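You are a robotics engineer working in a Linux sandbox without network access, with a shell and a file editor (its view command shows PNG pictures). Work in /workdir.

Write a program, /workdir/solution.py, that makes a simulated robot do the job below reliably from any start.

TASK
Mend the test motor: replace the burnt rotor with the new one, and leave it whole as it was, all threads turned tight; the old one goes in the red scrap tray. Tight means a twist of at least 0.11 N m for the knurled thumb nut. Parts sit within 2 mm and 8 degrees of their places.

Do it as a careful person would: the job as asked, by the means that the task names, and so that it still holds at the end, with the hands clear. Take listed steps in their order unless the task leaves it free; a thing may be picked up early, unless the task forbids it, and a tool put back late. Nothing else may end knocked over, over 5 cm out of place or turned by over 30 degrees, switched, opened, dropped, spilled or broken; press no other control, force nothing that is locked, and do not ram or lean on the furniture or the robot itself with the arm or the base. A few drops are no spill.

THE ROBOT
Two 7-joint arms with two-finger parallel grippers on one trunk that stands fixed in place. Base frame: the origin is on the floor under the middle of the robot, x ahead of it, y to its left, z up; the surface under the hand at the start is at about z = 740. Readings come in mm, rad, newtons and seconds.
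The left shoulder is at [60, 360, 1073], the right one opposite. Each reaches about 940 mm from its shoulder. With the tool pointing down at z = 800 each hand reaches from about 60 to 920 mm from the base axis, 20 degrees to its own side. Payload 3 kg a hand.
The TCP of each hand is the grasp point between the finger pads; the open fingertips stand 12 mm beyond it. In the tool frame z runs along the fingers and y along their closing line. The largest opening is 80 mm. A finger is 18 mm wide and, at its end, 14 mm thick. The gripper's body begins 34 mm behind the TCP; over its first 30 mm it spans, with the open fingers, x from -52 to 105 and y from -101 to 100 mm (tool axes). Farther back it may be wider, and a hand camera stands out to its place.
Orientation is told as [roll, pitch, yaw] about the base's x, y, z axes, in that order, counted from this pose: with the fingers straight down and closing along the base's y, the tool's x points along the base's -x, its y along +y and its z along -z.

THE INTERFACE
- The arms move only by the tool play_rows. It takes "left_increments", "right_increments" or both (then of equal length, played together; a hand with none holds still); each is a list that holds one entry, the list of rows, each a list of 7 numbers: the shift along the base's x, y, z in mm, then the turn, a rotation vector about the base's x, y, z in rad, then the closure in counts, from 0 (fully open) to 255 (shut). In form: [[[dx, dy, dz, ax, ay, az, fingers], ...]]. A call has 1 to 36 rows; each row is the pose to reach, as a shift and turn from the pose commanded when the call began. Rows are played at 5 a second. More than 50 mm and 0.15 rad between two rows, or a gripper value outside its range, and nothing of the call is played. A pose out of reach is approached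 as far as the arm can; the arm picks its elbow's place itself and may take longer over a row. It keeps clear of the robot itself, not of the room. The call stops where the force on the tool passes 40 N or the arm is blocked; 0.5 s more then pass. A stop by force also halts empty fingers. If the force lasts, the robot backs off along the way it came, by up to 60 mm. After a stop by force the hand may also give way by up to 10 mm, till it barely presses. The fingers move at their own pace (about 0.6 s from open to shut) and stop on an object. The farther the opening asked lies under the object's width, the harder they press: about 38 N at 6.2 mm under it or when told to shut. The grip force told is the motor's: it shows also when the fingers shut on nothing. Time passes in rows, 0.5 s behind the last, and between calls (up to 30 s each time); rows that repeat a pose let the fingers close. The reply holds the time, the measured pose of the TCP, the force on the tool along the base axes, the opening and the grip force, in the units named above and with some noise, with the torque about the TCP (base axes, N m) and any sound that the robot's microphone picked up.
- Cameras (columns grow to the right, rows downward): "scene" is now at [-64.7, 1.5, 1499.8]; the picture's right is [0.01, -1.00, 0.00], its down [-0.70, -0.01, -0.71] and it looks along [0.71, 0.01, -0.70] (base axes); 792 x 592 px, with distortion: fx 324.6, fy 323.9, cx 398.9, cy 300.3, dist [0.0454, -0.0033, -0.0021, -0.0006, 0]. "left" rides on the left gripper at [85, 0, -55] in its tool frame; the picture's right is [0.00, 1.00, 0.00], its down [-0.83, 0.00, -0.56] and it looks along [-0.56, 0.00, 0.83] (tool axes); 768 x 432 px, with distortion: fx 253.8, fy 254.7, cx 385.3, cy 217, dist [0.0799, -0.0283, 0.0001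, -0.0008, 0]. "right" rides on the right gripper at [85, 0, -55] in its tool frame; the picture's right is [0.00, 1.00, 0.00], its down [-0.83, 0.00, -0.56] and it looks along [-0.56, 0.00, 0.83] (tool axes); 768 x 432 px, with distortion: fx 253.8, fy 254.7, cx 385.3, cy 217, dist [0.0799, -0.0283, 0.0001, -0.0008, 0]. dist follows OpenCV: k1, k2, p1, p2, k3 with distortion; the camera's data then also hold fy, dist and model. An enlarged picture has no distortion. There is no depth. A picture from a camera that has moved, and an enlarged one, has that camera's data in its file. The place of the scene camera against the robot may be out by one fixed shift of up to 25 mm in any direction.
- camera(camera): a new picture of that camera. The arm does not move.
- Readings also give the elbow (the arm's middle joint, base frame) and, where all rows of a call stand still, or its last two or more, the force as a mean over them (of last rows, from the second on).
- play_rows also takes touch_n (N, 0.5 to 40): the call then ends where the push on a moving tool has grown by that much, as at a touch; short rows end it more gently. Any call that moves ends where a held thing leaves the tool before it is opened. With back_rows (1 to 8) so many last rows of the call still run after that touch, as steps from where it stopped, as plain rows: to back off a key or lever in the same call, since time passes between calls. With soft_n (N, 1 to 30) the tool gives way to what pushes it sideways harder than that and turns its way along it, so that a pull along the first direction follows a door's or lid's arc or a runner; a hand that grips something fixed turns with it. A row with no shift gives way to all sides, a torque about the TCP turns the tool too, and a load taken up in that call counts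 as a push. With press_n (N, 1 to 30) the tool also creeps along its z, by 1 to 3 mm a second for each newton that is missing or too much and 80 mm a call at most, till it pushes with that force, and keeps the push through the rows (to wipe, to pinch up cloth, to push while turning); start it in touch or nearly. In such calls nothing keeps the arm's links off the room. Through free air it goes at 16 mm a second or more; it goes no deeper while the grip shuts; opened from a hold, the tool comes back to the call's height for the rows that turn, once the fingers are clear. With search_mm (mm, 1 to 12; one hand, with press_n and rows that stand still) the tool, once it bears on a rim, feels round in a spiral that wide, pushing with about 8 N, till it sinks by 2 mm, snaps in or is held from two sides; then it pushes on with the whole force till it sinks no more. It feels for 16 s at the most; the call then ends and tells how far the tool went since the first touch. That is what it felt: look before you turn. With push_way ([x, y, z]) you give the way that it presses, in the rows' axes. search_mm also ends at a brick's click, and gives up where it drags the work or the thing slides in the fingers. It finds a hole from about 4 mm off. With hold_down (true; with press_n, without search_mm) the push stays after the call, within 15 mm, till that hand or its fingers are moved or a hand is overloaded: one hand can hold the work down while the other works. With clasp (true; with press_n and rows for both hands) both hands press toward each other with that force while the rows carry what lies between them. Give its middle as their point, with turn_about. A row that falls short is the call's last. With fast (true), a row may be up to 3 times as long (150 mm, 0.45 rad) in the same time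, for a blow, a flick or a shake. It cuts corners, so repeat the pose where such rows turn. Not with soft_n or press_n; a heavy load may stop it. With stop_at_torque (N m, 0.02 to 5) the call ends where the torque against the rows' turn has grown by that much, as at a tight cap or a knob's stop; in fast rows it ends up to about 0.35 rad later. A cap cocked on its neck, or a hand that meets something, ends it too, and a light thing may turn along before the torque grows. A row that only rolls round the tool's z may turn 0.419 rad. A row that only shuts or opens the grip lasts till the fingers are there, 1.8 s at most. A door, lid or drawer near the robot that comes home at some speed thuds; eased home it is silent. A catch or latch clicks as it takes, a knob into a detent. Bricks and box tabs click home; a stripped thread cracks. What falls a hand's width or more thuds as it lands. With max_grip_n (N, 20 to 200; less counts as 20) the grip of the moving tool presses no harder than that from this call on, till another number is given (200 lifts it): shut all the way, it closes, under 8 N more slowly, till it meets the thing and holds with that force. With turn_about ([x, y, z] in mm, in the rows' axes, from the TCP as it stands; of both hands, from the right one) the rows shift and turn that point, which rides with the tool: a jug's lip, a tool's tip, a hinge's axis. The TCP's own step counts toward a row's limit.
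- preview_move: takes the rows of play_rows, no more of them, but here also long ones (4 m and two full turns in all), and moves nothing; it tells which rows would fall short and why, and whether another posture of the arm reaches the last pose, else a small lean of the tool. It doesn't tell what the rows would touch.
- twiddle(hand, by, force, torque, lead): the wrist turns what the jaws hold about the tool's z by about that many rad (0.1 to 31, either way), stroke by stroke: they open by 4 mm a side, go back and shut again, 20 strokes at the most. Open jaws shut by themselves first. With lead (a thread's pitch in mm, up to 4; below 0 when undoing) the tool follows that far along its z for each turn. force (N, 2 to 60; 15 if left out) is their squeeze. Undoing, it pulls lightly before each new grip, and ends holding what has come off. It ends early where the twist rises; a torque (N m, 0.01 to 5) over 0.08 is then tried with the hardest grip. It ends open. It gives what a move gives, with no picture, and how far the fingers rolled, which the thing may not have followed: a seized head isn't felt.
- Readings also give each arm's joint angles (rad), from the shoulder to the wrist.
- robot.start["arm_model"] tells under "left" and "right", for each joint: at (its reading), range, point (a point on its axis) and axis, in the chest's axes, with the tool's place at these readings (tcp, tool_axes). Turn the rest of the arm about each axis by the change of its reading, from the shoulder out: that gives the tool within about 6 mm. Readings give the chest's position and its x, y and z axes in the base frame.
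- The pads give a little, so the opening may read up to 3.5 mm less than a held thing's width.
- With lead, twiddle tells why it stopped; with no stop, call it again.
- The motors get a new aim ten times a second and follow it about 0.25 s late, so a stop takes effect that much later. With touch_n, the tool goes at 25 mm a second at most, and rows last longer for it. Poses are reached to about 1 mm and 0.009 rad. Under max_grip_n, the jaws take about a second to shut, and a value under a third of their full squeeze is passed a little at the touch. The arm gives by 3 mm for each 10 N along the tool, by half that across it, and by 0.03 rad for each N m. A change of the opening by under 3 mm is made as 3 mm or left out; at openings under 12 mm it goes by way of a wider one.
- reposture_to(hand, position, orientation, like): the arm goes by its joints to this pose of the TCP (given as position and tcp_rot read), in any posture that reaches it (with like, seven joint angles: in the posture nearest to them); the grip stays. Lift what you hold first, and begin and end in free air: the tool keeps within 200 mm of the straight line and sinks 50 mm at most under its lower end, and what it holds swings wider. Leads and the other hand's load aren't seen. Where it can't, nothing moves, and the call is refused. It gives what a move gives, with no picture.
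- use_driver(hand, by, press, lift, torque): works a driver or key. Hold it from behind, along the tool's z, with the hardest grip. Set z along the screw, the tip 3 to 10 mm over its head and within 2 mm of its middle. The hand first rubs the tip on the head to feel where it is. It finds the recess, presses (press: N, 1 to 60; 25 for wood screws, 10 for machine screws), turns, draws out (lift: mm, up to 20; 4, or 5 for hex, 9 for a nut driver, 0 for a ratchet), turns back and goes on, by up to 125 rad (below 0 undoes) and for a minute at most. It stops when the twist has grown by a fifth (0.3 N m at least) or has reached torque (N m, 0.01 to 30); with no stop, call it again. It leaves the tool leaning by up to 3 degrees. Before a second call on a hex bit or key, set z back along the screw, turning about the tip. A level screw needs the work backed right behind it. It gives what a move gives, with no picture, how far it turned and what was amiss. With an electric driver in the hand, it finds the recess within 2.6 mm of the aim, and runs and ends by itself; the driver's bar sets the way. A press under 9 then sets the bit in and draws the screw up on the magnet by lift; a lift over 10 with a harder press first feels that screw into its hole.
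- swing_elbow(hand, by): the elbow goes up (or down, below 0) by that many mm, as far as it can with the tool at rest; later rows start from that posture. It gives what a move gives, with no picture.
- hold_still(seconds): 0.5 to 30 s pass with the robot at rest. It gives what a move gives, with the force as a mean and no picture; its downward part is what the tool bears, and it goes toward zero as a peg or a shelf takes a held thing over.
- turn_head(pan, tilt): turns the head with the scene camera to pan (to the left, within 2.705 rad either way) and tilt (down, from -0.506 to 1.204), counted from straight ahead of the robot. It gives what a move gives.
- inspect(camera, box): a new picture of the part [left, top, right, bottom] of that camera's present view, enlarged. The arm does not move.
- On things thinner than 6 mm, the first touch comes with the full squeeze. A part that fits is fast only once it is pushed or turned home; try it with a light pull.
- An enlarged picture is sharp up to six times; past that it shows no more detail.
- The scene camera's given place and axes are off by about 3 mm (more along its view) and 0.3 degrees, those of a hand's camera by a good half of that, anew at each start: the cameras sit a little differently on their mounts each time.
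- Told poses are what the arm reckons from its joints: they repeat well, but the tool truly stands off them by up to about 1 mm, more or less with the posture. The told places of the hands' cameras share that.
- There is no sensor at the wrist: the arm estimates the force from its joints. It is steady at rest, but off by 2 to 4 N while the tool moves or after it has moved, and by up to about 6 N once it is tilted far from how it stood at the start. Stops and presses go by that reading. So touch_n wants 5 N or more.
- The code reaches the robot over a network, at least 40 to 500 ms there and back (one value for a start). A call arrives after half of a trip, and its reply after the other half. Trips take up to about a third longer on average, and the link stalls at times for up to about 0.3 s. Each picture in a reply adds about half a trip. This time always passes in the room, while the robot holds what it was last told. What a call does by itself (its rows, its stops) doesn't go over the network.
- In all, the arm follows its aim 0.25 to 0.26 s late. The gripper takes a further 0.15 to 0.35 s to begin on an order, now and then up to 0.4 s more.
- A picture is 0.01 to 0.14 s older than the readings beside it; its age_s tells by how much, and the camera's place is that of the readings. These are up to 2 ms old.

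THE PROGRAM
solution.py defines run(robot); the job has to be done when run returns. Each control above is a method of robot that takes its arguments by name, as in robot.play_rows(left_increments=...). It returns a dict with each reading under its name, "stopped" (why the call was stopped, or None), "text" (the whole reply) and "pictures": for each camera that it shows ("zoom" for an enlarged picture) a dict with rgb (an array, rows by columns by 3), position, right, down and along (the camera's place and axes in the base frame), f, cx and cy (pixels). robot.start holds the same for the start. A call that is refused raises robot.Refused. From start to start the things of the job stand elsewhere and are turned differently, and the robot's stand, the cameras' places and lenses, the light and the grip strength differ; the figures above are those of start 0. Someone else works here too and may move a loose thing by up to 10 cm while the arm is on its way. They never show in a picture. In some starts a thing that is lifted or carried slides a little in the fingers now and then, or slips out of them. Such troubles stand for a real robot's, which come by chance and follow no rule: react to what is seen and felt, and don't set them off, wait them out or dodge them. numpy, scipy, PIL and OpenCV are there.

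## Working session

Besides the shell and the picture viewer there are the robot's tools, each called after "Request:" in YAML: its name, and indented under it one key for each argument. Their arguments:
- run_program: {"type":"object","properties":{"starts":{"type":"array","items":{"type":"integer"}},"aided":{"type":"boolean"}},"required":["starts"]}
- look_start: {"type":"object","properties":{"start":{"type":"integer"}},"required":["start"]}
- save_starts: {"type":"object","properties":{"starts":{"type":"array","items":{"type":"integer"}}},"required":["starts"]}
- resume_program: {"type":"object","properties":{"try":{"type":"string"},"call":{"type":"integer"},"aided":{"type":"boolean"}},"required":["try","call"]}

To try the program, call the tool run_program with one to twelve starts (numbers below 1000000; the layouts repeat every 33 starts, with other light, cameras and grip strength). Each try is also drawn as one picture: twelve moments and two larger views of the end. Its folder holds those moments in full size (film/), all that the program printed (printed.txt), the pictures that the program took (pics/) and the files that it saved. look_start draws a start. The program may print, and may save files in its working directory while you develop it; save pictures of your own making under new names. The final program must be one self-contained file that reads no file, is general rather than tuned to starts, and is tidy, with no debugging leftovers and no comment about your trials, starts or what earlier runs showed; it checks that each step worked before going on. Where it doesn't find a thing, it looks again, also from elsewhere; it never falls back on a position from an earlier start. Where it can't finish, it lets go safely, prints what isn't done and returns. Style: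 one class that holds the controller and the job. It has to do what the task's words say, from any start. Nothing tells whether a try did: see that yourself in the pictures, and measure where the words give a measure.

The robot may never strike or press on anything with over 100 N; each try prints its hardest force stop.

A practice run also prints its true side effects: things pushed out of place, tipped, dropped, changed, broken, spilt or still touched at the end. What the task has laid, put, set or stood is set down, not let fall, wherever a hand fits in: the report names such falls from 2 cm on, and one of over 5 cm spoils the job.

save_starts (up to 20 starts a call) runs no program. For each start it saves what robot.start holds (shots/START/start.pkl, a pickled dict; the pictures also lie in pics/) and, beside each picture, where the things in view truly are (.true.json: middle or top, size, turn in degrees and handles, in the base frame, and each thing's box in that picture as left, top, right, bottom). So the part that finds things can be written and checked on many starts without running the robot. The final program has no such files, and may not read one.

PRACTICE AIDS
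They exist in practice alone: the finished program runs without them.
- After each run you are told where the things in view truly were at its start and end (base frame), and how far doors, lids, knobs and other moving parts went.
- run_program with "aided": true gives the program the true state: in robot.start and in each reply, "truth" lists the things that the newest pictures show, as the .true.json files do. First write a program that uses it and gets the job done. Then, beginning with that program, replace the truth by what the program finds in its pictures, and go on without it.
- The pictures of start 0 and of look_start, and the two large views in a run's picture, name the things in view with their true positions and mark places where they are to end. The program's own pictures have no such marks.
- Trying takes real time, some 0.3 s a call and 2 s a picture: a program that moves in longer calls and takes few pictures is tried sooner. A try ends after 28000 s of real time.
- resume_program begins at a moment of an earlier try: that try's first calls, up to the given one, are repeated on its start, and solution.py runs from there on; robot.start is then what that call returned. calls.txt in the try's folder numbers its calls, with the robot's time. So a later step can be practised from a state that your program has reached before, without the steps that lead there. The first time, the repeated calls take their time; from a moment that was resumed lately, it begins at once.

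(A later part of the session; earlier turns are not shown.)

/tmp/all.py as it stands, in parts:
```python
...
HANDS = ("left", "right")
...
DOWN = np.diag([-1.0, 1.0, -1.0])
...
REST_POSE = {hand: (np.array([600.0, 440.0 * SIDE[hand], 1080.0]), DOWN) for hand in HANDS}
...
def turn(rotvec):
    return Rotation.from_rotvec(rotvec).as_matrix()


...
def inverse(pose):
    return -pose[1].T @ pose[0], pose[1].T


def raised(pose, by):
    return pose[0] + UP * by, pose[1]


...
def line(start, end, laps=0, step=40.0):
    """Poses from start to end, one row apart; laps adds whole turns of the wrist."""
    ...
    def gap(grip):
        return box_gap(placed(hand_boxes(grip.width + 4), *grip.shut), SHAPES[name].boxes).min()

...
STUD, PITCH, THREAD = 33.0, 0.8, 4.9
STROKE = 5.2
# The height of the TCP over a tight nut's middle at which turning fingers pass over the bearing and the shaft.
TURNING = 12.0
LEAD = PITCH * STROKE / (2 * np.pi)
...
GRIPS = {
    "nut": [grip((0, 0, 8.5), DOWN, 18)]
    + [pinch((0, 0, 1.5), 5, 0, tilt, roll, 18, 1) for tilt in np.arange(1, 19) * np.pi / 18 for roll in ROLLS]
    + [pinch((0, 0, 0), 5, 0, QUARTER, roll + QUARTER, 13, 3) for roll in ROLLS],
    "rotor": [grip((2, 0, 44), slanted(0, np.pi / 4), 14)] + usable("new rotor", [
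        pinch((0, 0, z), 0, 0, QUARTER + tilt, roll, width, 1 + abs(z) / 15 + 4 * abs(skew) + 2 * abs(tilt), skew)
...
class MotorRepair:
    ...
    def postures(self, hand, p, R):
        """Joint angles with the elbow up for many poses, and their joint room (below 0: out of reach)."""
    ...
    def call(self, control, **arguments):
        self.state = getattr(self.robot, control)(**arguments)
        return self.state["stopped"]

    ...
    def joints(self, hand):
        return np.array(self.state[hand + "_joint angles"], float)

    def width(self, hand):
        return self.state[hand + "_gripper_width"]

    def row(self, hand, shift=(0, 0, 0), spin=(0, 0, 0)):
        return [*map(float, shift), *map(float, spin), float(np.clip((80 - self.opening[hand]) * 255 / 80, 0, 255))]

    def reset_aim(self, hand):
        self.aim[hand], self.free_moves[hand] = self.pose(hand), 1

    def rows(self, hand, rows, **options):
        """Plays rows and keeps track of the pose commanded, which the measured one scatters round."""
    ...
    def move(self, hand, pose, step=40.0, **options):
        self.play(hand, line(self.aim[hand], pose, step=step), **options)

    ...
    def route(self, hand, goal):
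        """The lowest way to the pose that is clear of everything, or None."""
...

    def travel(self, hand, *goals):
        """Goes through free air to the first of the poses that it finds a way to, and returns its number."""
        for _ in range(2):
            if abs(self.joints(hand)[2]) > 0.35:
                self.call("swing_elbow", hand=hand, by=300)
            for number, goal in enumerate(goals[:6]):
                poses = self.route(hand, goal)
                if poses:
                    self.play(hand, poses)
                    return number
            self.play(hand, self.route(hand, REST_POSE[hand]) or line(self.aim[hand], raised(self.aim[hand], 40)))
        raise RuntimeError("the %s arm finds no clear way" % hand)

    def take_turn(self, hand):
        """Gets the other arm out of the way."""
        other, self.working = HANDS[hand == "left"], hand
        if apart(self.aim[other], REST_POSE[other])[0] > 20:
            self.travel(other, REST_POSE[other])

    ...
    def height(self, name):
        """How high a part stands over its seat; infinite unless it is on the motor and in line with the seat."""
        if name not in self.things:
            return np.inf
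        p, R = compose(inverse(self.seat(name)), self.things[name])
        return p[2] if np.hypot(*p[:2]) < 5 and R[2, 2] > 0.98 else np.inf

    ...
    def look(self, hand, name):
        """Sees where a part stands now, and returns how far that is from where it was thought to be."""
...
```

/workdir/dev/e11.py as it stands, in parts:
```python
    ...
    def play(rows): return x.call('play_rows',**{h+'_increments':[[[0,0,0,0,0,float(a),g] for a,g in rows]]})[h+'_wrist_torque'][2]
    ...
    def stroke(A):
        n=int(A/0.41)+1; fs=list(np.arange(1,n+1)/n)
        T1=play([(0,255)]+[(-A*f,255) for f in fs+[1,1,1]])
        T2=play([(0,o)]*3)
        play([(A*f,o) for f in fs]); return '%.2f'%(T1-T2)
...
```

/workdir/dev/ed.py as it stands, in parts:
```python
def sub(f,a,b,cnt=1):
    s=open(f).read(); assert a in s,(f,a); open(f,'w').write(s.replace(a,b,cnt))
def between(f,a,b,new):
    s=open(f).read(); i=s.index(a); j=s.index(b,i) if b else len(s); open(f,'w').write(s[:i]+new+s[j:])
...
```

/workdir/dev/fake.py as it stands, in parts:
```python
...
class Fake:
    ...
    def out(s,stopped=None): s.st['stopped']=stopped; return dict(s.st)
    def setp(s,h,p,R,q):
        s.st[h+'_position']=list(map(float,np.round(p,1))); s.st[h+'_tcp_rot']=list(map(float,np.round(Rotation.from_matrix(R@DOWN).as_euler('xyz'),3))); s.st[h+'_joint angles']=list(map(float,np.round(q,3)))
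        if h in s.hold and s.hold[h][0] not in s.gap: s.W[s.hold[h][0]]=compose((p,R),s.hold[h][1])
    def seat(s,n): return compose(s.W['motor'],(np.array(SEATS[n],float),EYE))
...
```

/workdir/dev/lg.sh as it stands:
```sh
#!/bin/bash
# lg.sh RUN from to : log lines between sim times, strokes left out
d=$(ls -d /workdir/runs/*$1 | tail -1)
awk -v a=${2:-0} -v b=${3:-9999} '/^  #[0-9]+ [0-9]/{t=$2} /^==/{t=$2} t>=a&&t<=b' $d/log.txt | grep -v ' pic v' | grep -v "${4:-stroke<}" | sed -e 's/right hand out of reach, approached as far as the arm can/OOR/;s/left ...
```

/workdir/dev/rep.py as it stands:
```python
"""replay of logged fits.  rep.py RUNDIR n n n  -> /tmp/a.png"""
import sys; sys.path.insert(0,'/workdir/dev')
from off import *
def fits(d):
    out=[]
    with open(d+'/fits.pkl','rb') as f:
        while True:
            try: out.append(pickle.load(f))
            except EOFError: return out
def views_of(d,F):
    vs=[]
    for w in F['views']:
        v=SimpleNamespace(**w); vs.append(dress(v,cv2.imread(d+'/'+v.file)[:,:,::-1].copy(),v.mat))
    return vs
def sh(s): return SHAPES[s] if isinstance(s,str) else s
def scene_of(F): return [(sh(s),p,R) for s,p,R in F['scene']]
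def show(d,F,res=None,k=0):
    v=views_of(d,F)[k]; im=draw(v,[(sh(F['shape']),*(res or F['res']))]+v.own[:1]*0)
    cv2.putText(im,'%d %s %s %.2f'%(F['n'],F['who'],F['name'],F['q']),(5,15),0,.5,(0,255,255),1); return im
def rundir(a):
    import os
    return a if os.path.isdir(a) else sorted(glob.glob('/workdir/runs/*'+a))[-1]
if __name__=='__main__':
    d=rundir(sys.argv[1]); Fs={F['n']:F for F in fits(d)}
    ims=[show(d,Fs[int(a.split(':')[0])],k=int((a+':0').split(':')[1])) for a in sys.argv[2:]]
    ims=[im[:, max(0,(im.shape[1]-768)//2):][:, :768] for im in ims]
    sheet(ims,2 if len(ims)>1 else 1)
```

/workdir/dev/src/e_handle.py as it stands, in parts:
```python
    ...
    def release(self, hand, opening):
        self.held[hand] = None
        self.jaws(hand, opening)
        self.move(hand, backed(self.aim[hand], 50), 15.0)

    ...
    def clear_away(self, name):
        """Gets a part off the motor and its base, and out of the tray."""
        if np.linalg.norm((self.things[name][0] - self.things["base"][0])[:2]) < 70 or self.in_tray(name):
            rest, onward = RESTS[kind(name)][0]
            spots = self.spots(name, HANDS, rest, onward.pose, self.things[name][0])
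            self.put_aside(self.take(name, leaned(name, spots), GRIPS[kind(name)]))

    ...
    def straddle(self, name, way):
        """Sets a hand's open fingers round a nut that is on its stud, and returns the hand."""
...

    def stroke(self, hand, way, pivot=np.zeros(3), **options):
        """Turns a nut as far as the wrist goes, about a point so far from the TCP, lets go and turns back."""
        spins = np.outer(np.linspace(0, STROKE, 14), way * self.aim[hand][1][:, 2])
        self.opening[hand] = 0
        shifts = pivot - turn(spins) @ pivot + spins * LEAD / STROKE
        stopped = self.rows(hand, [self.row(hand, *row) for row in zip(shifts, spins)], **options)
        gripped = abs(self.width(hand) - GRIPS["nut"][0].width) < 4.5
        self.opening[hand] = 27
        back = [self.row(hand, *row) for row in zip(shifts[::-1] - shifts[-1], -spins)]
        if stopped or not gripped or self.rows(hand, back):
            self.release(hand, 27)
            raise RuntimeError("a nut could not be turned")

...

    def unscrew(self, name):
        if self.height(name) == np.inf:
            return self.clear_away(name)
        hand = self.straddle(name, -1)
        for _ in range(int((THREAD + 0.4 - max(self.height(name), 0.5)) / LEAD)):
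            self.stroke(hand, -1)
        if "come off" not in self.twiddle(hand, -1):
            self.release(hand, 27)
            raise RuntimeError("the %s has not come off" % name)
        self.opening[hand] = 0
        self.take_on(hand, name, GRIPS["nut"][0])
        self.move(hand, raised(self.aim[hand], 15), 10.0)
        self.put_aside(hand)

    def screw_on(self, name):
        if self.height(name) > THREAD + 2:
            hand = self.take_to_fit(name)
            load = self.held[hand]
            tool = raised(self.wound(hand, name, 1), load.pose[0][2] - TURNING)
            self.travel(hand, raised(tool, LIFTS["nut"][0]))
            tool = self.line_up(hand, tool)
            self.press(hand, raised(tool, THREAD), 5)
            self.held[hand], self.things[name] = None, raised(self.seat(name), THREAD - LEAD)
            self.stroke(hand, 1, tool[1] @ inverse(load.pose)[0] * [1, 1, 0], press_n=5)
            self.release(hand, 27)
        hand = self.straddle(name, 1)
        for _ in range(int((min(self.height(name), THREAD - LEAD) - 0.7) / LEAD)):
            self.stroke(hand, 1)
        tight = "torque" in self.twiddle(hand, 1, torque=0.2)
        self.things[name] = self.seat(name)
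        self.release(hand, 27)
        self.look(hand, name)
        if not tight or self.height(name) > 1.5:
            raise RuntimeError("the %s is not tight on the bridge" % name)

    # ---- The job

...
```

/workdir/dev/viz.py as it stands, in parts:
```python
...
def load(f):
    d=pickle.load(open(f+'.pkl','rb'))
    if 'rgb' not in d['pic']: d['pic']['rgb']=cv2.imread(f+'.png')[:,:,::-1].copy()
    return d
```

```bash
cd /workdir/dev; W=230 ./lg.sh 019_start3 500 590 | head -30; cd ../runs; grep -h 'shut<pick' */log.txt | awk '{for(i=1;i<=NF;i++) if($i=="w") print $(i+2)}' | sort -n | awk '{a[NR]=$1} END{print a[1],a[int(NR/10)],a[int(NR/2)],a[NR]}'; grep -h 'look .* nut q' 019*/log.txt 016*/log.txt | grep -E ' 8[45][0-9]\.' | cut -c1-170 | awk '{print}' | sed 's/  */ /g' | head -60
```

```text
 #183 520.2 twiddle<screw_on l twiddle [719.5,62.8,859.1] [0.002,0.017,-2.676] F [-0.3,0.7,0.8] w 27.9 0.1 0.457 -2.019 ['fingers rolled: 17.174','strokes: 7','stopped: the twist at the wrist rose to the torque asked for']
 #184 521.3 jaws<release l 1 [719.4,62.8,859.0] [0.002,0.017,-2.676] F [-0.2,0.7,0.9] w 27.9 0.0 0.457 -2.019 
 #185 523.7 release<screw_on l 4 [718.7,61.8,909.1] [0.002,0.016,-2.676] F [-0.6,1.3,0.0] w 27.9 0.1 0.485 -2.035 
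 fit93 see_motor motor q 0.61 at [720.8 31.8 740.1] z [-0. 0. 1.] moved [-1.1 0.4 0.1] [-0. -0. -0.01] ERR [0.8 1.8 0.1] tilt 0
 fit94 look left nut q 0.76 at [721.5 65.1 850.4] z [0. 0. 1.] moved [-0.1 0.3 1.8] [-0. 0. 0.] ERR [1.5 2.1 2.4] tilt 0
!! TROUBLE the left nut is not tight on the bridge
== 523.7 screw_on left nut cpu 32
 #187 526.0 travel<straddle l swing_elbow [718.9,61.9,909.1] [0.002,0.016,-2.676] F [-0.3,0.8,0.4] w 27.9 0.0 0.319 -2.105 ['OOR: row 1']
 #188 531.0 travel<straddle l 21 [720.3,63.1,906.5] [0.0,-0.004,0.176] F [0.3,-0.1,1.9] w 27.9 0.0 -0.152 0.538 
 #189 533.7 travel<straddle l 9 [721.8,64.8,905.0] [-0.003,0.0,1.393] F [0.7,1.0,0.2] w 27.9 0.1 -0.379 1.655 
 fit95 see_motor motor q 0.79 at [722. 31.3 739.8] z [ 0. -0. 1.] moved [ 1.2 -0.6 -0.2] [0. 0. 0.] ERR [ 2. 1.3 -0.2] tilt 0
 fit96 look left nut q 0.89 at [721.7 64.5 847. ] z [-0. -0. 1.] moved [-0.9 0. -3.2] [ 0. -0.01 -0. ] ERR [ 1.7 1.5 -1. ] tilt 0
 #191 535.6 straddle<screw_on l 1 [723.2,64.7,876.4] [-0.003,-0.002,1.389] F [-0.1,0.4,0.6] w 27.9 0.1 -0.363 1.644 
 #192 537.7 feel<straddle l 6 [723.2,64.2,860.9] [0.002,0.0,1.395] F [-1.2,1.2,1.2] w 27.9 0.0 -0.356 1.646 
 #193 578.0 twiddle<screw_on l twiddle [721.7,62.8,861.2] [0.0,-0.002,-0.81] F [-0.1,0.5,-0.3] w 27.3 0.1 0.093 -0.344 ['fingers rolled: 6.37','strokes: 5','stopped: the twist at the wrist rose to the torque asked for']
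 #194 579.0 jaws<release l 1 [721.7,62.8,861.2] [0.0,-0.003,-0.81] F [-0.1,0.5,-0.3] w 27.3 0.0 0.093 -0.344 
 #195 580.6 release<screw_on l 4 [721.2,63.2,912.0] [0.0,-0.003,-0.81] F [0.6,1.1,0.2] w 27.3 0.1 0.099 -0.347 
 fit97 see_motor motor q 0.69 at [721.6 30.2 740. ] z [-0. -0. 1.] moved [-0.4 -1.1 -0. ] [ 0. -0. 0.01] ERR [ 1.6 0.2 -0. ] tilt 0
 fit98 look left nut q 0.79 at [721. 62.7 847.3] z [-0. 0. 1.] moved [-0.8 -0.4 -1.2] [-0. -0. 0.] ERR [ 1. -0.3 -0.7] tilt 0
== 580.6 screw_on right nut cpu 33
 pick left right nut cost 0.0 [0. 0. 8.5] [ 0. 0. -1.]
 #197 584.6 travel<pick l 10 [839.6,298.5,806.3] [0.002,0.0,0.522] F [-0.3,-0.1,1.4] w 30.3 0.1 -0.155 0.539 
 fit99 look right nut q 0.83 at [838.9 298.9 749.3] z [-0. -0. 1.] moved [-0.5 -0.3 0.9] [ 0. -0. 0.03] ERR [-1.1 -1.1 3.3] tilt 0
 #199 586.4 pick<pick l 1 [839.6,299.0,788.6] [0.002,-0.002,0.522] F [0.7,-0.1,1.1] w 30.3 0.1 -0.154 0.541 
 #200 588.6 feel<pick l 7 [839.1,299.3,757.7] [0.002,-0.002,0.522] F [-0.4,0.5,0.9] w 30.3 0.0 -0.148 0.543 
 #201 590.0 jaws<shut l 1 [839.0,299.1,757.7] [0.002,-0.002,0.522] F [-0.2,0.6,0.9] w 16.8 45.3 -0.148 0.543 
   
 fit52 look left nut q 0.79 at [719.8 -88.8 848.9] z [0. 0. 1.] moved [-0.1 0.2 0.3] [-0. 0. 0.] ERR [-0.2 -1.8 0.9] tilt 0
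 fit56 look right nut q 0.81 at [ 720.3 -154.9 848.8] z [0. 0. 1.] moved [0.1 0.2 0.4] [-0. 0. -0.] ERR [ 0.3 -1.9 0.8] tilt 0
 fit128 look left nut q 0.79 at [719.9 -88.2 853. ] z [0. 0. 1.] moved [ 0.3 -0.1 0.7] [-0. 0. 0.] ERR [-0.1 -1.2 1. ] tilt 0
 fit130 look left nut q 0.85 at [720.5 -88.6 849.2] z [-0. 0. 1.] moved [-0.2 -0. 0.4] [-0. -0. -0.] ERR [ 0.5 -1.6 1.2] tilt 0
 fit137 look right nut q 0.84 at [ 719.3 -154.2 853. ] z [ 0. -0. 1.] moved [ 0.3 -0.1 0.3] [0. 0. 0.] ERR [-0.7 -1.2 1. ] tilt 0
 fit139 look right nut q 0.94 at [ 720.2 -153.7 849.1] z [ 0. -0. 1.] moved [-0.1 -0.3 0.5] [0. 0. 0.] ERR [ 0.2 -0.7 1.1] tilt 0
 fit51 look left nut q 0.84 at [769.4 12.5 849. ] z [ 0. -0. 1.] moved [ 0.2 -0. 0.3] [0. 0. 0.] ERR [-0.6 -0.5 1. ] tilt 0
 fit55 look right nut q 0.80 at [771.5 -54.1 848.6] z [0. 0. 1.] moved [0.1 0.2 0.3] [-0. 0. 0.] ERR [ 1.5 -1.1 0.6] tilt 0
 fit57 look right nut q 0.64 at [ 841.3 -270.9 747.7] z [ 0. -0. 1.] moved [ 1.3 -0.9 1.1] [0. 0. 0.09] ERR [ 1.3 -0.9 1.7] tilt 0
 fit90 look left nut q 0.82 at [769.3 13.1 852.6] z [-0. -0. 1.] moved [-0.4 -0. 0.2] [ 0. -0. -0.] ERR [-0.7 0.1 0.6] tilt 0
 fit92 look left nut q 0.79 at [770.3 12.2 848.8] z [0. 0. 1.] moved [0. 0.2 0.1] [-0. 0. -0.] ERR [ 0.3 -0.8 0.8] tilt 0
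 fit93 look right nut q 0.64 at [ 841.7 -270.7 748.5] z [0. 0. 1.] moved [0.4 0.2 0.8] [-0. 0. 0.05] ERR [ 1.7 -0.7 2.5] tilt 0
 fit99 look right nut q 0.84 at [771.1 -54.7 852.7] z [ 0. -0. 1.] moved [ 0.2 0. -0.1] [ 0. 0. -0.] ERR [ 1.1 -0.7 0.7] tilt 0
 fit101 look right nut q 0.85 at [770.3 -54. 849. ] z [-0. -0. 1.] moved [-0.2 0. 0.8] [ 0. -0. -0.] ERR [ 0.3 -1. 1. ] tilt 0
 fit53 look left nut q 0.84 at [721.1 63.5 848.9] z [ 0. -0. 1.] moved [ 0.1 -0.1 0.5] [ 0. 0. -0.] ERR [1.1 0.5 0.9] tilt 0
 fit57 look right nut q 0.88 at [721.2 -1.6 848.6] z [ 0. -0. 1.] moved [ 0.1 -0.2 0.1] [0. 0. 0.] ERR [1.2 1.4 0.6] tilt 0
 fit92 look left nut q 0.91 at [721.6 64.4 852.5] z [-0. -0. 1.] moved [-0.7 -0.1 -0.3] [ 0. -0. -0.] ERR [ 1.6 1.4 -0.5] tilt 0
 fit94 look left nut q 0.76 at [721.5 65.1 850.4] z [0. 0. 1.] moved [-0.1 0.3 1.8] [-0. 0. 0.] ERR [1.5 2.1 2.4] tilt 0
 fit96 look left nut q 0.89 at [721.7 64.5 847. ] z [-0. -0. 1.] moved [-0.9 0. -3.2] [ 0. -0.01 -0. ] ERR [ 1.7 1.5 -1. ] tilt 0
 fit98 look left nut q 0.79 at [721. 62.7 847.3] z [-0. 0. 1.] moved [-0.8 -0.4 -1.2] [-0. -0. 0.] ERR [ 1. -0.3 -0.7] tilt 0
 fit105 look right nut q 0.95 at [721.8 -0.8 851.4] z [-0. -0. 1.] moved [-0.2 -0.3 -1.2] [ 0. -0. -0.] ERR [ 1.8 2.2 -1.6] tilt 0
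 fit107 look right nut q 0.85 at [719.8 -1.5 849.4] z [-0. 0. 1.] moved [-0.3 0.2 0.8] [-0. -0. 0.] ERR [-0.2 1.5 1.4] tilt 0
 fit53 look left nut q 0.81 at [719.3 12.5 848.3] z [-0. 0. 1.] moved [-0.1 0.1 0.1] [-0. -0. 0.] ERR [-0.7 -0.5 0.3] tilt 0
 fit57 look right nut q 0.88 at [719.7 -54. 848.2] z [-0. 0. 1.] moved [0. 0.2 0. ] [-0. -0. 0.] ERR [-0.3 -1. 0.2] tilt 0
 fit129 look left nut q 0.75 at [718.7 12.6 852.2] z [0. 0. 1.] moved [ 0. 0.2 -0.6] [-0. 0. -0.] ERR [-1.3 -0.4 0.2] tilt 0
 fit131 look left nut q 0.82 at [719.6 13.3 847.8] z [ 0. -0. 1.] moved [ 0.1 -0.2 -0.8] [0. 0. 0.] ERR [-0.4 0.3 -0.2] tilt 0
 fit138 look right nut q 0.86 at [719.6 -53.3 852.7] z [0. 0. 1.] moved [0. 0.2 0.4] [-0. 0. 0.] ERR [-0.4 -0.3 0.7] tilt 0
 fit140 look right nut q 0.71 at [719.1 -53.3 848.8] z [ 0. -0. 1.] moved [0.1 0.1 0.4] [ 0. 0. -0.] ERR [-0.9 -0.3 0.8] tilt 0
 fit59 look left nut q 0.78 at [769.4 61.7 848.7] z [0. 0. 1.] moved [0.2 0. 0.3] [-0. 0. -0.] ERR [-0.6 -1.3 0.7] tilt 0
 fit63 look right nut q 0.86 at [769.1 -4.7 848.7] z [ 0. -0. 1.] moved [ 0.1 -0.2 0.3] [0. 0. 0.] ERR [-0.9 -1.7 0.7] tilt 0
 fit132 look left nut q 0.84 at [768.8 62.6 852.8] z [ 0. -0. 1.] moved [ 0.6 -0.2 0.1] [0. 0. 0.] ERR [-1.2 -0.4 0.8] tilt 0
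 fit134 look left nut q 0.85 at [768.9 63.4 847.6] z [ 0. -0. 1.] moved [ 0.8 0.1 -1. ] [0. 0. 0.] ERR [-1.1 0.4 -0.4] tilt 0
 fit56 look left nut q 0.78 at [718.8 112.8 849. ] z [ 0. -0. 1.] moved [ 0.1 -0.1 0.3] [0. 0. 0.] ERR [-1.2 -0.2 1. ] tilt 0
 fit60 look right nut q 0.84 at [719. 47.2 848.5] z [ 0. -0. 1.] moved [ 0. -0.3 -0.1] [0. 0. 0.] ERR [-1. 0.2 0.5] tilt 0
 fit95 look left nut q 0.79 at [719.4 113.9 852.7] z [-0. -0. 1.] moved [ 0. -0.2 0.3] [ 0. -0. 0.] ERR [-0.6 0.9 0.7] tilt 0
 fit97 look left nut q 0.69 at [718.7 112.3 848.6] z [0. 0. 1.] moved [ 0.4 -0.1 -0.2] [-0. 0. -0.] ERR [-1.3 -0.7 0.6] tilt 0
 fit104 look right nut q 0.87 at [719.5 48.9 851.9] z [-0. -0. 1.] moved [-0.4 -0.2 -0.6] [ 0. -0. -0.] ERR [-0.5 1.9 -0.1] tilt 0
 fit106 look right nut q 0.84 at [718.9 46. 849.4] z [0. 0. 1.] moved [0.9 0. 0.7] [-0. 0. 0.] ERR [-1.1 -1. 1.4] tilt 0
 fit52 look left nut q 0.76 at [719.8 -88.8 848.9] z [0. 0. 1.] moved [-0.1 0.1 0.3] [-0. 0. 0.] ERR [-0.2 -1.8 0.9] tilt 0
 fit179 look right nut q 0.05 at [ 719.7 -155. 849.1] z [-0. -0. 1.] moved [-0. -0. 0.5] [ 0. -0. -0.] ERR [100.7 9. 94.1] tilt 103
 fit387 look right nut q 0.03 at [745.5 -89.6 846.2] z [-0.31 -0.41 0.86] moved [-0.2 0. 0. ] [0. 0. 0.04] ERR [126.5 74.4 91.2] tilt 103
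 fit52 look left nut q 0.75 at [769.6 12.5 848.7] z [ 0. -0. 1.] moved [ 0.1 -0. 0.2] [0. 0. 0.] ERR [-0.4 -0.5 0.7] tilt 0
 fit56 look right nut q 0.81 at [771.4 -54.2 848.5] z [0. 0. 1.] moved [0.1 0.2 0.2] [-0. 0. 0.] ERR [ 1.4 -1.2 0.5] tilt 0
 fit58 look right nut q 0.52 at [ 841.5 -271. 747.5] z [ 0.01 -0. 1. ] moved [ 1.5 -1. 0.9] [ 0. 0.01 -0.07] ERR [ 1.5 -2. 1.5] tilt 0
 fit164 look left nut q 0.75 at [769.1 12.6 852.1] z [-0. -0. 1.] moved [-0.2 -0.1 -0.6] [ 0. -0. -0.] ERR [-0.9 0.6 0.1] tilt 0
 fit166 look left nut q 0.13 at [769.4 12.9 851. ] z [0. 0. 1.] moved [0.1 0.1 2.5] [-0. 0. -0.] ERR [-117.6 -1.1 101. ] tilt 104
 fit56 look left nut q 0.80 at [720.1 12.4 848.3] z [0. 0. 1.] moved [-0.2 0.2 0.1] [-0. 0. 0.] ERR [ 0.1 -0.6 0.3] tilt 0
 fit60 look right nut q 0.87 at [720.2 -53. 848.4] z [-0. 0. 1.] moved [0. 0.2 0.1] [-0. -0. 0.] ERR [ 0.2 -0. 0.4] tilt 0
 fit189 look left nut q 0.73 at [719.4 12.5 852.5] z [0. 0. 1.] moved [ 0.4 -0.2 -0.2] [-0. 0. -0.] ERR [-0.6 -0.5 0.5] tilt 0
 fit191 look left nut q 0.96 at [720.1 13.2 848.6] z [-0. 0. 1.] moved [-0.1 -0.1 -0. ] [-0. -0. -0.] ERR [0.1 0.2 0.6] tilt 0
 fit193 look left nut q 0.73 at [719.8 12.7 848.6] z [0. 0. 1.] moved [ 0.2 -0. 0.2] [-0. 0. -0.] ERR [-0.2 -0.3 0.6] tilt 0
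 fit195 look left nut q 0.70 at [719.7 12.6 848.4] z [0. 0. 1.] moved [0.1 0.1 0.2] [-0. 0. -0.] ERR [-0.3 -0.4 0.4] tilt 0
 fit244 look right nut q 0.85 at [719.3 -53.6 852.8] z [0. 0. 1.] moved [0.2 0. 0.5] [-0. 0. 0.] ERR [-0.7 -0.6 0.8] tilt 0
 fit246 look right nut q 0.85 at [719.6 -53. 848.6] z [ 0. -0. 1.] moved [-0.2 -0.1 0.1] [0. 0. 0.] ERR [-0.4 0. 0.6] tilt 0
 fit52 look left nut q 0.82 at [721. 63.5 848.9] z [ 0. -0. 1.] moved [ 0.1 -0.1 0.4] [ 0. 0. -0.] ERR [1. 0.5 0.9] tilt 0
 fit56 look right nut q 0.80 at [721.3 -1.7 848.7] z [ 0. -0. 1.] moved [ 0.1 -0.2 0.2] [0. 0. 0.] ERR [1.3 1.3 0.7] tilt 0
 fit91 look left nut q 0.80 at [721.4 63.4 853. ] z [-0. -0. 1.] moved [-0.7 -0. 0.5] [ 0. -0. -0.] ERR [1.4 0.4 0. ] tilt 0
 fit93 look left nut q 0.08 at [722.2 63.4 851.3] z [0. 0. 1.] moved [0.1 0. 3. ] [-0. 0. 0.] ERR [-123.8 -5.6 93.3] tilt 99
 fit52 look left nut q 0.78 at [719.5 12.1 848.3] z [-0. 0. 1.] moved [-0.2 0.2 0. ] [-0. 0. 0.] ERR [-0.5 -0.9 0.3] tilt 0
 fit56 look right nut q 0.82 at [719.2 -54.1 848.3] z [-0. 0. 1.] moved [0.1 0.2 0.1] [-0. -0. 0.] ERR [-0.8 -1.1 0.3] tilt 0
```

```bash
cd /workdir/dev; python3 rep.py 019_start3 93 94 95 96; cd ../runs; grep -h 'jaws<shut' */log.txt | awk '{for(i=1;i<=NF;i++) if($i=="w") print $(i+2)}' | sort -n | awk '{a[NR]=$1} END{print a[1],a[int(NR/10)],a[int(NR/2)],a[NR]}'; for d in 01[3-9]_*; do echo -n "$d:$(grep -h 'jaws<shut' $d/log.txt 2>/dev/null| head -1 | awk '{for(i=1;i<=NF;i++) if($i=="w") print $(i+2)}') "; done
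```

```text
35.4 36.2 38.4 48.8
013_start0: 014_start0: 014_start10: 014_start13: 014_start14: 014_start2: 014_start20: 014_start21: 014_start25: 014_start29: 014_start31: 014_start5: 014_start9: 015_start0:37.7 015_start1:38.5 015_start10:35.4 015_start2:41.4 016_start0: 016_start1:38.7 016_start2:40.9 016_start3:44.4 016_start4:47.8 016_start6:37.8 017_start0: 018_start0: 019_start0:37.8 019_start1:37.4 019_start3:45.0 019_start4:47.9 019_start6:38.2 019_start7:38.0 
```

View /tmp/a.png

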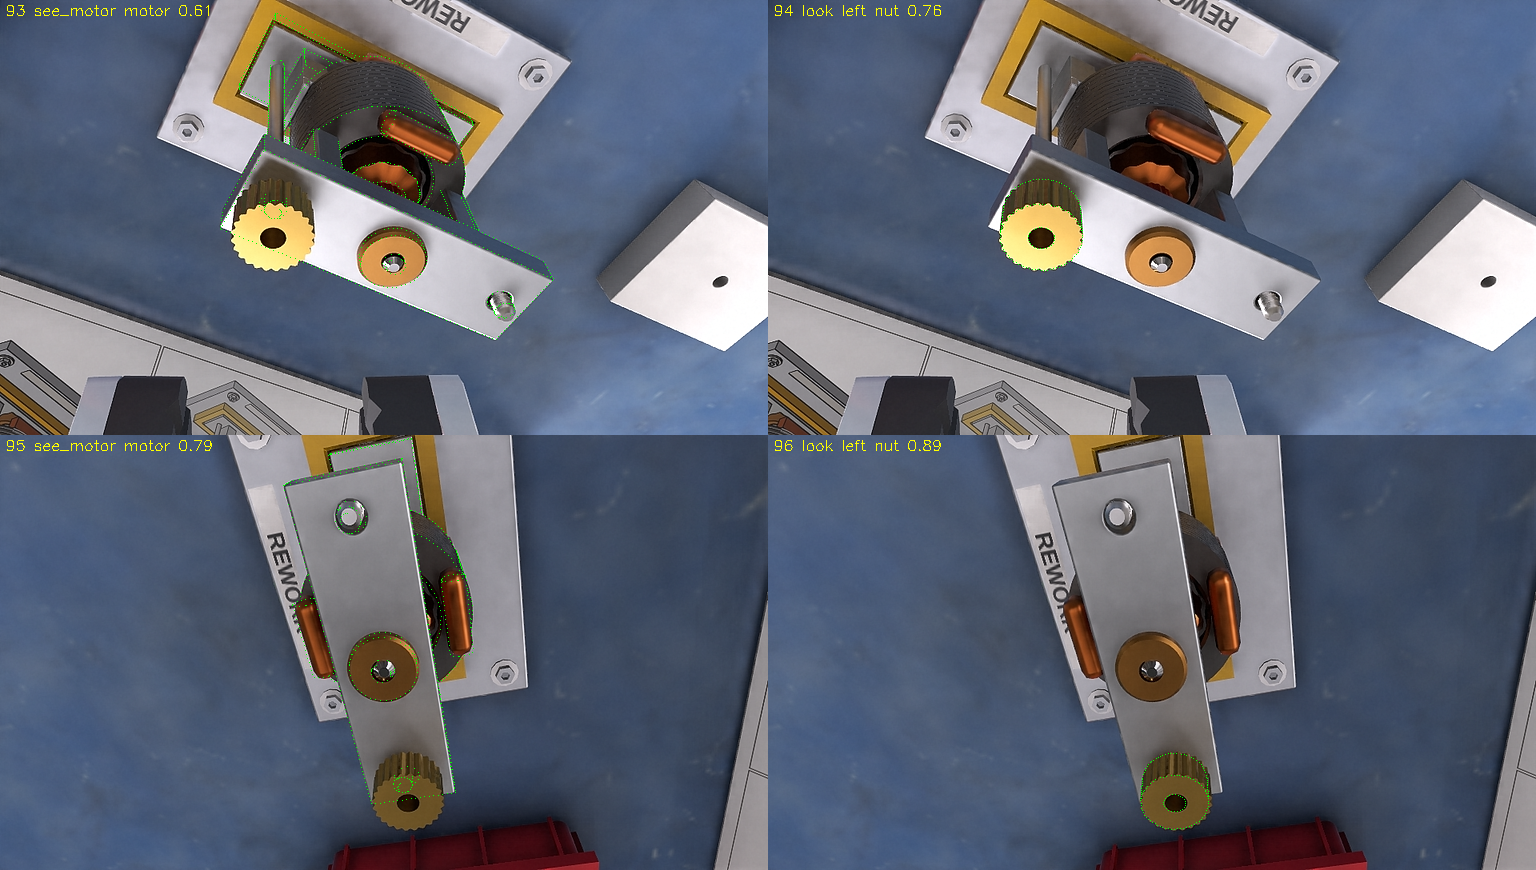

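```bash
cd /workdir/dev; cat ed.py; cat fake.py
```

```text
def sub(f,a,b,cnt=1):
    s=open(f).read(); assert a in s,(f,a); open(f,'w').write(s.replace(a,b,cnt))
def between(f,a,b,new):
    s=open(f).read(); i=s.index(a); j=s.index(b,i) if b else len(s); open(f,'w').write(s[:i]+new+s[j:])
A,P,S,C,D,E=('/workdir/dev/src/'+n+'.py' for n in ('a_head','b_parts','b_sight','c_motion','d_look','e_handle'))
"""kinematic stand-in with ideal sight, to catch logic errors before a run.  fake.py [-s slip_prob] starts..."""
import sys,os,glob,pickle,time,numpy as np
sys.path.insert(0,'/workdir/dev'); import viz
src=''.join(open(f).read() for f in sorted(glob.glob('/workdir/dev/src/*.py')))
exec(compile(src,'/tmp/all.py','exec')); open('/tmp/all.py','w').write(src)
np.set_printoptions(precision=1,suppress=True,linewidth=200)
def layout(s):
    T=viz.truth(s)
    for f in ('sl','sr'):
        fn=f'/workdir/runs/014_start{s}/{f}'
        if os.path.exists(fn+'.pkl'): T.update({t['name']:t for t in viz.load(fn)['truth'] if 'centre' in t})
    W={'table':(UP*740,EYE)}
    def pr(n): t=T[n]; return np.array([*t['centre'][:2],740.]),turn(UP*np.radians(t['yaw']-90))
    p,R=pr('leaflet'); W['leaflet']=(p+R@[96,0,0],R); W['tray']=pr('red scrap tray'); W['base']=W['motor']=pr('motor frame')
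    W['holder']=pr('rotor holder') if 'rotor holder' in T else (np.array([950,-400,740.]),EYE)
    for n in SEATS: W[n]=compose(W['motor'],(np.array(SEATS[n],float),EYE))
    t=T['new rotor']; ax=level(np.radians(t['yaw']+90)); ax[2]=np.sin(np.radians(t['tilt']-90)); ax=unit(ax)*(1 if s%33 in (0,9,20,31,32) else -1)*FLIPS
    W['new rotor']=squared('new rotor',(np.array(t['centre'])-ax*6+UP*.3,np.column_stack([UP,np.cross(ax,UP),ax])))
    return W
FLIPS=1
class Fake:
    class Refused(Exception): pass
    def __init__(s,start,slip,seed):
        s.start=viz.start(start); s.st={k:v for k,v in s.start.items() if k not in('pictures','arm_model')}; s.st['text']=''; s.st['stopped']=None
        s.m=MotorRepair(s); s.m.state=s.st; s.W=layout(start); s.hold={}; s.slip=slip; s.rng=np.random.default_rng(seed); s.worst=(99,''); s.pics=0; s.gap={n:0. for n in NUTS}; s.slips=0; s.grip=GRIPS['nut'][0]
    def out(s,stopped=None): s.st['stopped']=stopped; return dict(s.st)
    def setp(s,h,p,R,q):
        s.st[h+'_position']=list(map(float,np.round(p,1))); s.st[h+'_tcp_rot']=list(map(float,np.round(Rotation.from_matrix(R@DOWN).as_euler('xyz'),3))); s.st[h+'_joint angles']=list(map(float,np.round(q,3)))
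        if h in s.hold and s.hold[h][0] not in s.gap: s.W[s.hold[h][0]]=compose((p,R),s.hold[h][1])
    def seat(s,n): return compose(s.W['motor'],(np.array(SEATS[n],float),EYE))
    def jaws(s,h,w):
        tool=s.m.pose(h)
        if h in s.hold:
            n,_,width=s.hold[h]
            if w>width: del s.hold[h]; s.drop(n) if not any(v[0]==n for v in s.hold.values()) else 0
            else: w=width
        elif w<s.st[h+'_gripper_width']:
            pad=placed(boxes(((-9,-s.st[h+'_gripper_width']/2,-8),(9,s.st[h+'_gripper_width']/2,12))),*tool)
            for n in SEATS if w<1 else ():
                p,R=s.W[n]
                if box_gap(placed(SHAPES[n].boxes,p,R),pad).min()<-1:
                    g=s.grip
                    if np.linalg.norm(g.pose[0])+14<np.linalg.norm(tool[0]-p): continue
                    if kind(n)=='rotor': y=tool[1][:,1]; Q=turn(swing(R[:,2],unit(R[:,2]-y*(y@R[:,2])) if g.width<40 else y*np.sign(y@R[:,2]))); R=Q@R; p=tool[0]+Q@(p-tool[0])
                    s.hold[h]=(n,compose(inverse(tool),(p,R)),g.width-1); w=g.width-1
        s.st[h+'_gripper_width']=round(w,1)
    def drop(s,n,wild=False):
        if n in s.gap: return
        p,R=s.W[n]; a=s.seat(n)
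        if np.linalg.norm((p-a[0])[:2])<3 and abs(R[2,2])>.99 and p[2]-a[0][2]<20:
            if n in NUTS: s.gap[n]=THREAD; s.W[n]=raised(a,THREAD)
            else: s.W[n]=(a[0],R)
            return
        rests=[r for r,_ in RESTS[kind(n)]]
        if wild:
            r=rests[s.rng.integers(len(rests))]
            for _ in range(200):
                R=turn(UP*s.rng.uniform(0,6.3))@r; q=np.append(p[:2]+s.rng.normal(0,45,2),740+foot(SHAPES[n],r))
                if 610<q[0]<900 and box_gap(placed(SHAPES[n].boxes,q,R),np.concatenate([placed(SHAPES[k].boxes,*v) for k,v in s.W.items() if k not in(n,'table')])).min()>3: break
            s.W[n]=(q,R); print('   ** slipped',n,q,R[2]); return
        ups=[S@r[2] for r in rests for S in SAME[kind(n)]]; u=max(ups,key=lambda u:u@R[2]); R=turn(swing(R@u,UP))@R
        fl=743 if (abs(compose(inverse(s.W['tray']),(p,R))[0][:2])<(60,75)).all() else 740
        fall=p[2]-fl-foot(SHAPES[n],R)
        if fall>12: print('   !! fall',n,fall)
        s.W[n]=(np.append(p[:2],fl+foot(SHAPES[n],R)),R)
    def play_rows(s,left_increments=None,right_increments=None,**k):
        for h,rows in(('left',left_increments),('right',right_increments)):
            if not rows: continue
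            rows=np.array(rows[0]); assert len(rows)<=36
            p,R=s.m.pose(h); poses=[(p+r[:3],turn(r[3:6])@R) for r in rows]
            if 'press_n' in k and h in s.hold and not rows[-1,3:6].any():
                n=s.hold[h][0]; poses=[raised((p,R),s.seat(n)[0][2]+THREAD*(n in NUTS)-s.W[n][0][2])]
                if n in NUTS: s.gap[n]=THREAD; s.W[n]=raised(s.seat(n),THREAD)
            for a,b in zip([(p,R)]+poses,poses):
                v=rotvec(b[1]@a[1].T); roll=np.linalg.norm(np.cross(v,a[1][:,2]))<5e-3
                assert np.linalg.norm(a[0]-b[0])<=50 and np.linalg.norm(v)<=(0.419 if roll else 0.15),(a,b)
            if np.linalg.norm(rows[0,:6])<1e-9: s.jaws(h,80-rows[0,6]*80/255)
            fine=[x for a,b in zip([(p,R)]+poses,poses) for x in line(a,b,step=8)]
            q=s.m.trace(h,s.m.joints(h),fine)
            if q is None: print('   !! cannot follow',h,poses[-1][0]); return s.out('out of reach')
            w=80-rows[-1,6]*80/255; n=s.hold[h][0] if h in s.hold else None
            P,RR=map(np.array,zip(*fine)); wd=s.st[h+'_gripper_width'] if n else min(w,s.st[h+'_gripper_width'])
            for name,v in s.W.items():
                if name==n or name in SEATS and np.linalg.norm(v[0]-P[-1])<12 or 'rotor' in name and np.linalg.norm(v[0]-P,axis=1).min()<45 and not n: continue
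                ar=placed(SHAPES[name].boxes,*v)
                tips=hand_boxes(wd)
                if n and name not in('motor','base','table','tray','bridge','new rotor','burnt rotor'): tips=np.concatenate([tips,placed(SHAPES[n].boxes,*s.hold[h][1])])
                g=min(s.m.tool_gap(tips,P,RR,ar).min(),s.m.arm_gap(h,q,ar).min())
                if g<s.worst[0] and name!='table' or g<-.5: s.worst=(float(round(g,1)),name,float(s.st['t']))
                if g<-1: print('   !! touch',h,name,round(g,1),poses[-1][0],'holding',n)
            if n in s.gap and abs(rows[-1,5])>3:
                s.gap[n]-=-rows[-1,5]*PITCH/6.283; s.W[n]=raised(s.seat(n),s.gap[n]); assert 0<s.gap[n]<THREAD+.01,s.gap
            s.setp(h,*poses[-1],q[-1]); s.jaws(h,w); s.st['t']=round(s.st['t']+.2*len(rows)+.7,1)
            if n and n not in s.gap and np.linalg.norm(poses[-1][0]-p)>60 and s.rng.random()<s.slip:
                del s.hold[h]; s.st[h+'_gripper_width']=0; s.drop(n,True); s.slips+=1; return s.out('left the tool')
        return s.out()
    def swing_elbow(s,hand,by):
        p,R=s.m.pose(hand); q,room=s.m.postures(hand,p[None],R[None])
        if room[0]>0: s.setp(hand,p,R,q[0])
        s.st['t']+=1; return s.out()
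    def twiddle(s,hand,by,**k):
        s.jaws(hand,0); n=s.hold[hand][0]; p,R=s.m.pose(hand)
        if by<0:
            s.st['t']+=(THREAD-s.gap.pop(n))/PITCH*6.28*4; s.hold[hand]=(n,inverse(GRIPS['nut'][0].pose),17); s.setp(hand,p+UP*5,R,s.m.joints(hand)); return s.out('it has come off its thread and is still held')
        s.st['t']+=s.gap[n]/PITCH*6.28*4; s.gap[n]=0; s.W[n]=s.seat(n); s.jaws(hand,27); return s.out('the twist at the wrist rose to the torque asked for')
class Blind(MotorRepair):
    def picture(self,hand,point=None,size=0):
        F.pics+=1; tool=self.pose(hand); c=self.cameras[hand]; v=mounted(c.lens,compose(tool,c.mount)); v.tool=tool; c.mat=0; load=self.held[hand]
        v.own=[None]+([(SHAPES[load.name],*compose(tool,inverse(load.pose)))] if load else []); return v
    def pick(self,hand,name,grip):
        if V: print('  pick',hand,name,'cost',round(grip.cost,1),self.things[name][0],self.things[name][1][:,2],'mark',[round(float(h.mark),1) for h in self.picks(hand,name,grip)[:1]],'t',round(F.st['t']),round(time.time()-T0))
        F.grip=grip; r=super().pick(hand,name,grip); F.grip=GRIPS['nut'][0]; return r
    def set_down(self,hand,rests):
        n=self.held[hand].name; super().set_down(hand,rests)
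        if V: print('  set',hand,n,self.things[n][0],'t',round(F.st['t']),round(time.time()-T0))
def named(shape): return next((n for n in SHAPES if SHAPES[n] is shape),'motor').replace('whole','motor')
def visible(views,n):
    p=F.W[n][0]+UP*3; sc=[(SHAPES[k],*v) for k,v in F.W.items() if k!=n and n in SEATS and k!='table' and not(k in('motor','base','bridge') and np.linalg.norm((p-F.W['motor'][0])[:2])<40)]
    return any(inside(v,*project(v,p)) and cast(v.place,(p-v.place)[None],sc)[0][0]>.9 for v in views)
def fit(views,scene,shape,pose,spread,reach=4.,axes=EYE):
    if shape.radius<60 and not any(shape is x for x in SHAPES.values()): return pose,0
    n=named(shape); p,R=F.W[n]
    if n in SEATS:
        z=R[:,2]
        R=turn(swing(pose[1][:,2],z))@pose[1] if n!='bridge' else max((R,R@FLIP),key=lambda r:np.trace(r.T@pose[1]))
    if np.linalg.norm(p-pose[0])>10 or np.linalg.norm(rotvec(R@pose[1].T))>.3 or n in SEATS and R[:,2]@F.W[n][1][:,2]<.9: return pose,0
    if n!='motor' and not visible(views,n): print('   !! hidden',n); return pose,0
    return (p+F.rng.normal(0,.25,3),R),.6
def search(views,scene,shape,*a): n=named(shape); return [F.W[n]] if visible(views,n) else []
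if __name__=='__main__':
    a=sys.argv[1:]; slip=0; V='-v' in a; a=[x for x in a if x!='-v']; seed=0
    if '-s' in a: i=a.index('-s'); slip=float(a[i+1]); del a[i:i+2]
    if '-f' in a: a.remove('-f'); FLIPS=-1
    if '-r' in a: i=a.index('-r'); seed=int(a[i+1]); del a[i:i+2]
    for st in map(int,a or range(33)):
        F=Fake(st,slip,st+100*seed); T0=time.time(); print('== start',st); Blind(F).mend()
        ok=all(np.linalg.norm(F.W[n][0]-F.seat(n)[0])<1 for n in SEATS if n!='burnt rotor')
        print('   ',st,'OK' if ok else 'FAILED','sim',round(F.st['t']),'cpu',round(time.time()-T0),'pics',F.pics,'slips',F.slips,'worst',F.worst,flush=True)
```

```bash
cd /workdir/dev; cp -r src bak/src_019 2>/dev/null; cat > /tmp/e.py <<'EOF'
import sys; sys.path.insert(0,'/workdir/dev')
from ed import *
between(E,'    def stroke(self','    def unscrew(self','''    def stroke(self, hand, angle, pivot=np.zeros(3), **options):
        """Turns a nut by an angle about a point so far from the TCP, lets go and turns back.
        Returns the twist with which the nut held against the fingers at the end."""
        spins = np.outer(np.linspace(0, angle, int(abs(angle) / 0.405) + 2), self.aim[hand][1][:, 2])
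        shifts = pivot - turn(spins) @ pivot + spins * LEAD / STROKE
        self.opening[hand] = 0
        forth = [self.row(hand, *row) for row in zip(shifts, spins)]
        stopped = self.rows(hand, forth + forth[-1:] * 3, **options)
        gripped = abs(self.width(hand) - GRIPS["nut"][0].width) < 4.5
        loaded = self.state[hand + "_wrist_torque"][2]
        self.opening[hand] = 27
        self.rows(hand, [self.row(hand)] * 3)
        twist = loaded - self.state[hand + "_wrist_torque"][2]
        back = [self.row(hand, *row) for row in zip(shifts[::-1] - shifts[-1], -spins)]
        if stopped or not gripped or self.rows(hand, back[1:]):
            self.release(hand, 27)
            raise RuntimeError("a nut could not be turned")
        return twist

    def tighten(self, hand, name):
        """Turns a nut down by long strokes, then by short ones; returns whether it has twice been felt tight."""
        to_go, tight = min(self.height(name), THREAD - LEAD) * STROKE / LEAD - 2.5, 0
        for number in range(28):
            angle = np.clip(0 if tight else to_go, 1.2 - 0.13 * (number % 4), STROKE)
            tight += self.stroke(hand, angle) > TIGHT
            to_go -= angle
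            if tight == 2:
                return True
        return False

''')
between(E,'    def unscrew(self','        self.opening[hand] = 0\n        self.take_on','''    def unscrew(self, name):
        if self.height(name) == np.inf:
            return self.clear_away(name)
        hand = self.straddle(name, -1)
        for _ in range(int((THREAD + 0.4 - max(self.height(name), 0.5)) / LEAD)):
            self.stroke(hand, -STROKE)
        stopped = self.call("twiddle", hand=hand, by=-31, lead=-PITCH, force=30)
        self.reset_aim(hand)
        if "come off" not in (stopped or ""):
            self.release(hand, 27)
            raise RuntimeError("the %s has not come off" % name)
''')
between(E,'            self.stroke(hand, 1, tool','    # ---- The job','''            self.stroke(hand, STROKE, tool[1] @ inverse(load.pose)[0] * [1, 1, 0], press_n=5)
            self.release(hand, 27)
        hand = self.straddle(name, 1)
        tight = self.tighten(hand, name)
        self.things[name] = self.seat(name)
        self.release(hand, 27)
        self.look(hand, name)
        if self.height(name) > 3 and tight:
            self.unscrew(name)
        if self.height(name) > 3 or not tight:
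            raise RuntimeError("the %s is not tight on the bridge" % name)

''')
sub(P,'STROKE = 5.2\n','TIGHT = 0.11\nSTROKE = 5.2\n')
between(C,'    def travel(self','    def take_turn','''    def untangle(self, hand):
        """Takes an arm up and then, by its joints, to the rest pose with the elbow up."""
        p, R = REST_POSE[hand]
        self.move(hand, raised(self.aim[hand], max(p[2] - self.aim[hand][0][2], 0)))
        like = self.postures(hand, p[None], R[None])[0][0]
        self.call("reposture_to", hand=hand, position=p.tolist(), orientation=[0, 0, 0], like=like.tolist())
        self.reset_aim(hand)

    def travel(self, hand, *goals):
        """Goes through free air to the first of the poses that it finds a way to, and returns its number."""
        for attempt in range(3):
            if abs(self.joints(hand)[2]) > 0.35:
                self.call("swing_elbow", hand=hand, by=300)
            for number, goal in enumerate(goals[:6]):
                poses = self.route(hand, goal)
                if poses:
                    self.play(hand, poses)
                    return number
            if attempt == 0:
                self.play(hand, self.route(hand, REST_POSE[hand]) or line(self.aim[hand], raised(self.aim[hand], 40)))
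            elif attempt == 1:
                self.untangle(hand)
        raise RuntimeError("the %s arm finds no clear way" % hand)

''')
F='/workdir/dev/fake.py'
sub(F,'''            if n in s.gap and abs(rows[-1,5])>3:
                s.gap[n]-=-rows[-1,5]*PITCH/6.283; s.W[n]=raised(s.seat(n),s.gap[n]); assert 0<s.gap[n]<THREAD+.01,s.gap
''','''            s.st[h+'_wrist_torque']=[0,0,0]
            if n in s.gap and abs(rows[-1,5])>.5 and rows[-1,6]>250:
                s.gap[n]-=-rows[-1,5]*PITCH/6.283; assert -.4<s.gap[n]<THREAD+.01,s.gap
                if s.gap[n]<0: s.gap[n]=0; s.st[h+'_wrist_torque']=[0,0,.2]
                s.W[n]=raised(s.seat(n),s.gap[n])
''')
sub(F,"    def twiddle(","""    def reposture_to(s,hand,position,orientation,like):
        print('   reposture',hand); s.setp(hand,np.array(position),DOWN,np.array(like)); return s.out()
    def twiddle(""")
EOF
python3 /tmp/e.py; export OMP_NUM_THREADS=1; python3 fake.py 0 6
```

```text
== start 0
The motor is mended.
    0 OK sim 523 cpu 10 pics 39 slips 0 worst (0.2, 'left nut', 333.0)
== start 6
The motor is mended.
    6 OK sim 563 cpu 11 pics 39 slips 0 worst (0.7, 'right nut', 535.3)
```

```bash
cd /workdir/dev; W=200 ./lg.sh 019_start6 530 560 | head -12; cat > /tmp/p.py <<'E'
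import sys; sys.argv=['x']; exec(open('/workdir/dev/fake.py').read().split("if __name__")[0])
F=Fake(6,0,0); m=F.m
for h in HANDS: print(h,m.postures(h,REST_POSE[h][0][None],DOWN[None])[0].round(3).tolist())
E
python3 /tmp/p.py
```

```text
 #210 537.6 twiddle<screw_on l twiddle [769.6,65.5,861.3] [-0.006,-0.001,1.822] F [1.6,0.2,-0.1] w 16.5 26.9 1.527 -3.639 ['fingers rolled: 9.599','strokes: 8','stopped: the arm has no room for the st
 #211 538.7 jaws<release l 1 [769.6,65.6,861.2] [-0.006,-0.001,1.822] F [1.3,0.2,-0.1] w 26.7 0.0 1.527 -3.639 
 #212 540.1 release<screw_on l 4 [769.1,65.7,911.4] [-0.007,0.0,1.822] F [0.6,0.8,0.1] w 26.7 0.1 1.571 -3.643 
 fit133 see_motor motor q 0.77 at [768.2 30.4 740. ] z [-0. 0. 1.] moved [-0.4 0.6 0. ] [-0. -0. -0.01] ERR [-1.8 0.4 0. ] tilt 0
 fit134 look left nut q 0.85 at [768.9 63.4 847.6] z [ 0. -0. 1.] moved [ 0.8 0.1 -1. ] [0. 0. 0.] ERR [-1.1 0.4 -0.4] tilt 0
!! TROUBLE the left nut is not tight on the bridge
== 540.1 screw_on left nut cpu 36
 #214 541.6 travel<straddle l swing_elbow [769.2,65.7,911.2] [-0.007,-0.002,1.822] F [0.4,1.5,-0.4] w 26.7 0.1 1.569 -3.644 ['OOR: row 1']
 #215 546.6 travel<straddle l 21 [658.4,310.7,1021.3] [0.005,0.0,-1.529] F [0.7,1.8,-1.2] w 26.7 0.0 1.738 -0.74 
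 #216 549.5 travel<straddle l 11 [599.8,439.5,1080.6] [0.002,-0.005,0.003] F [-0.1,1.8,1.2] w 26.7 0.0 1.843 0.572 
 #217 551.6 travel<straddle l swing_elbow [599.9,440.3,1080.2] [0.002,-0.001,-0.002] F [-0.3,-0.3,-0.4] w 26.7 0.1 1.689 -0.054 ['OOR: row 1']
 #218 552.5 travel<straddle l 1 [599.9,440.1,1080.2] [0.002,-0.001,-0.002] F [-0.2,0.1,0.1] w 26.7 0.0 1.689 -0.052 
left [[-0.147, -0.012, 0.0, 2.059, -0.0, 1.094, -0.147]]
right [[-0.147, -0.012, 0.0, 2.059, 0.0, 1.094, -0.147]]
```

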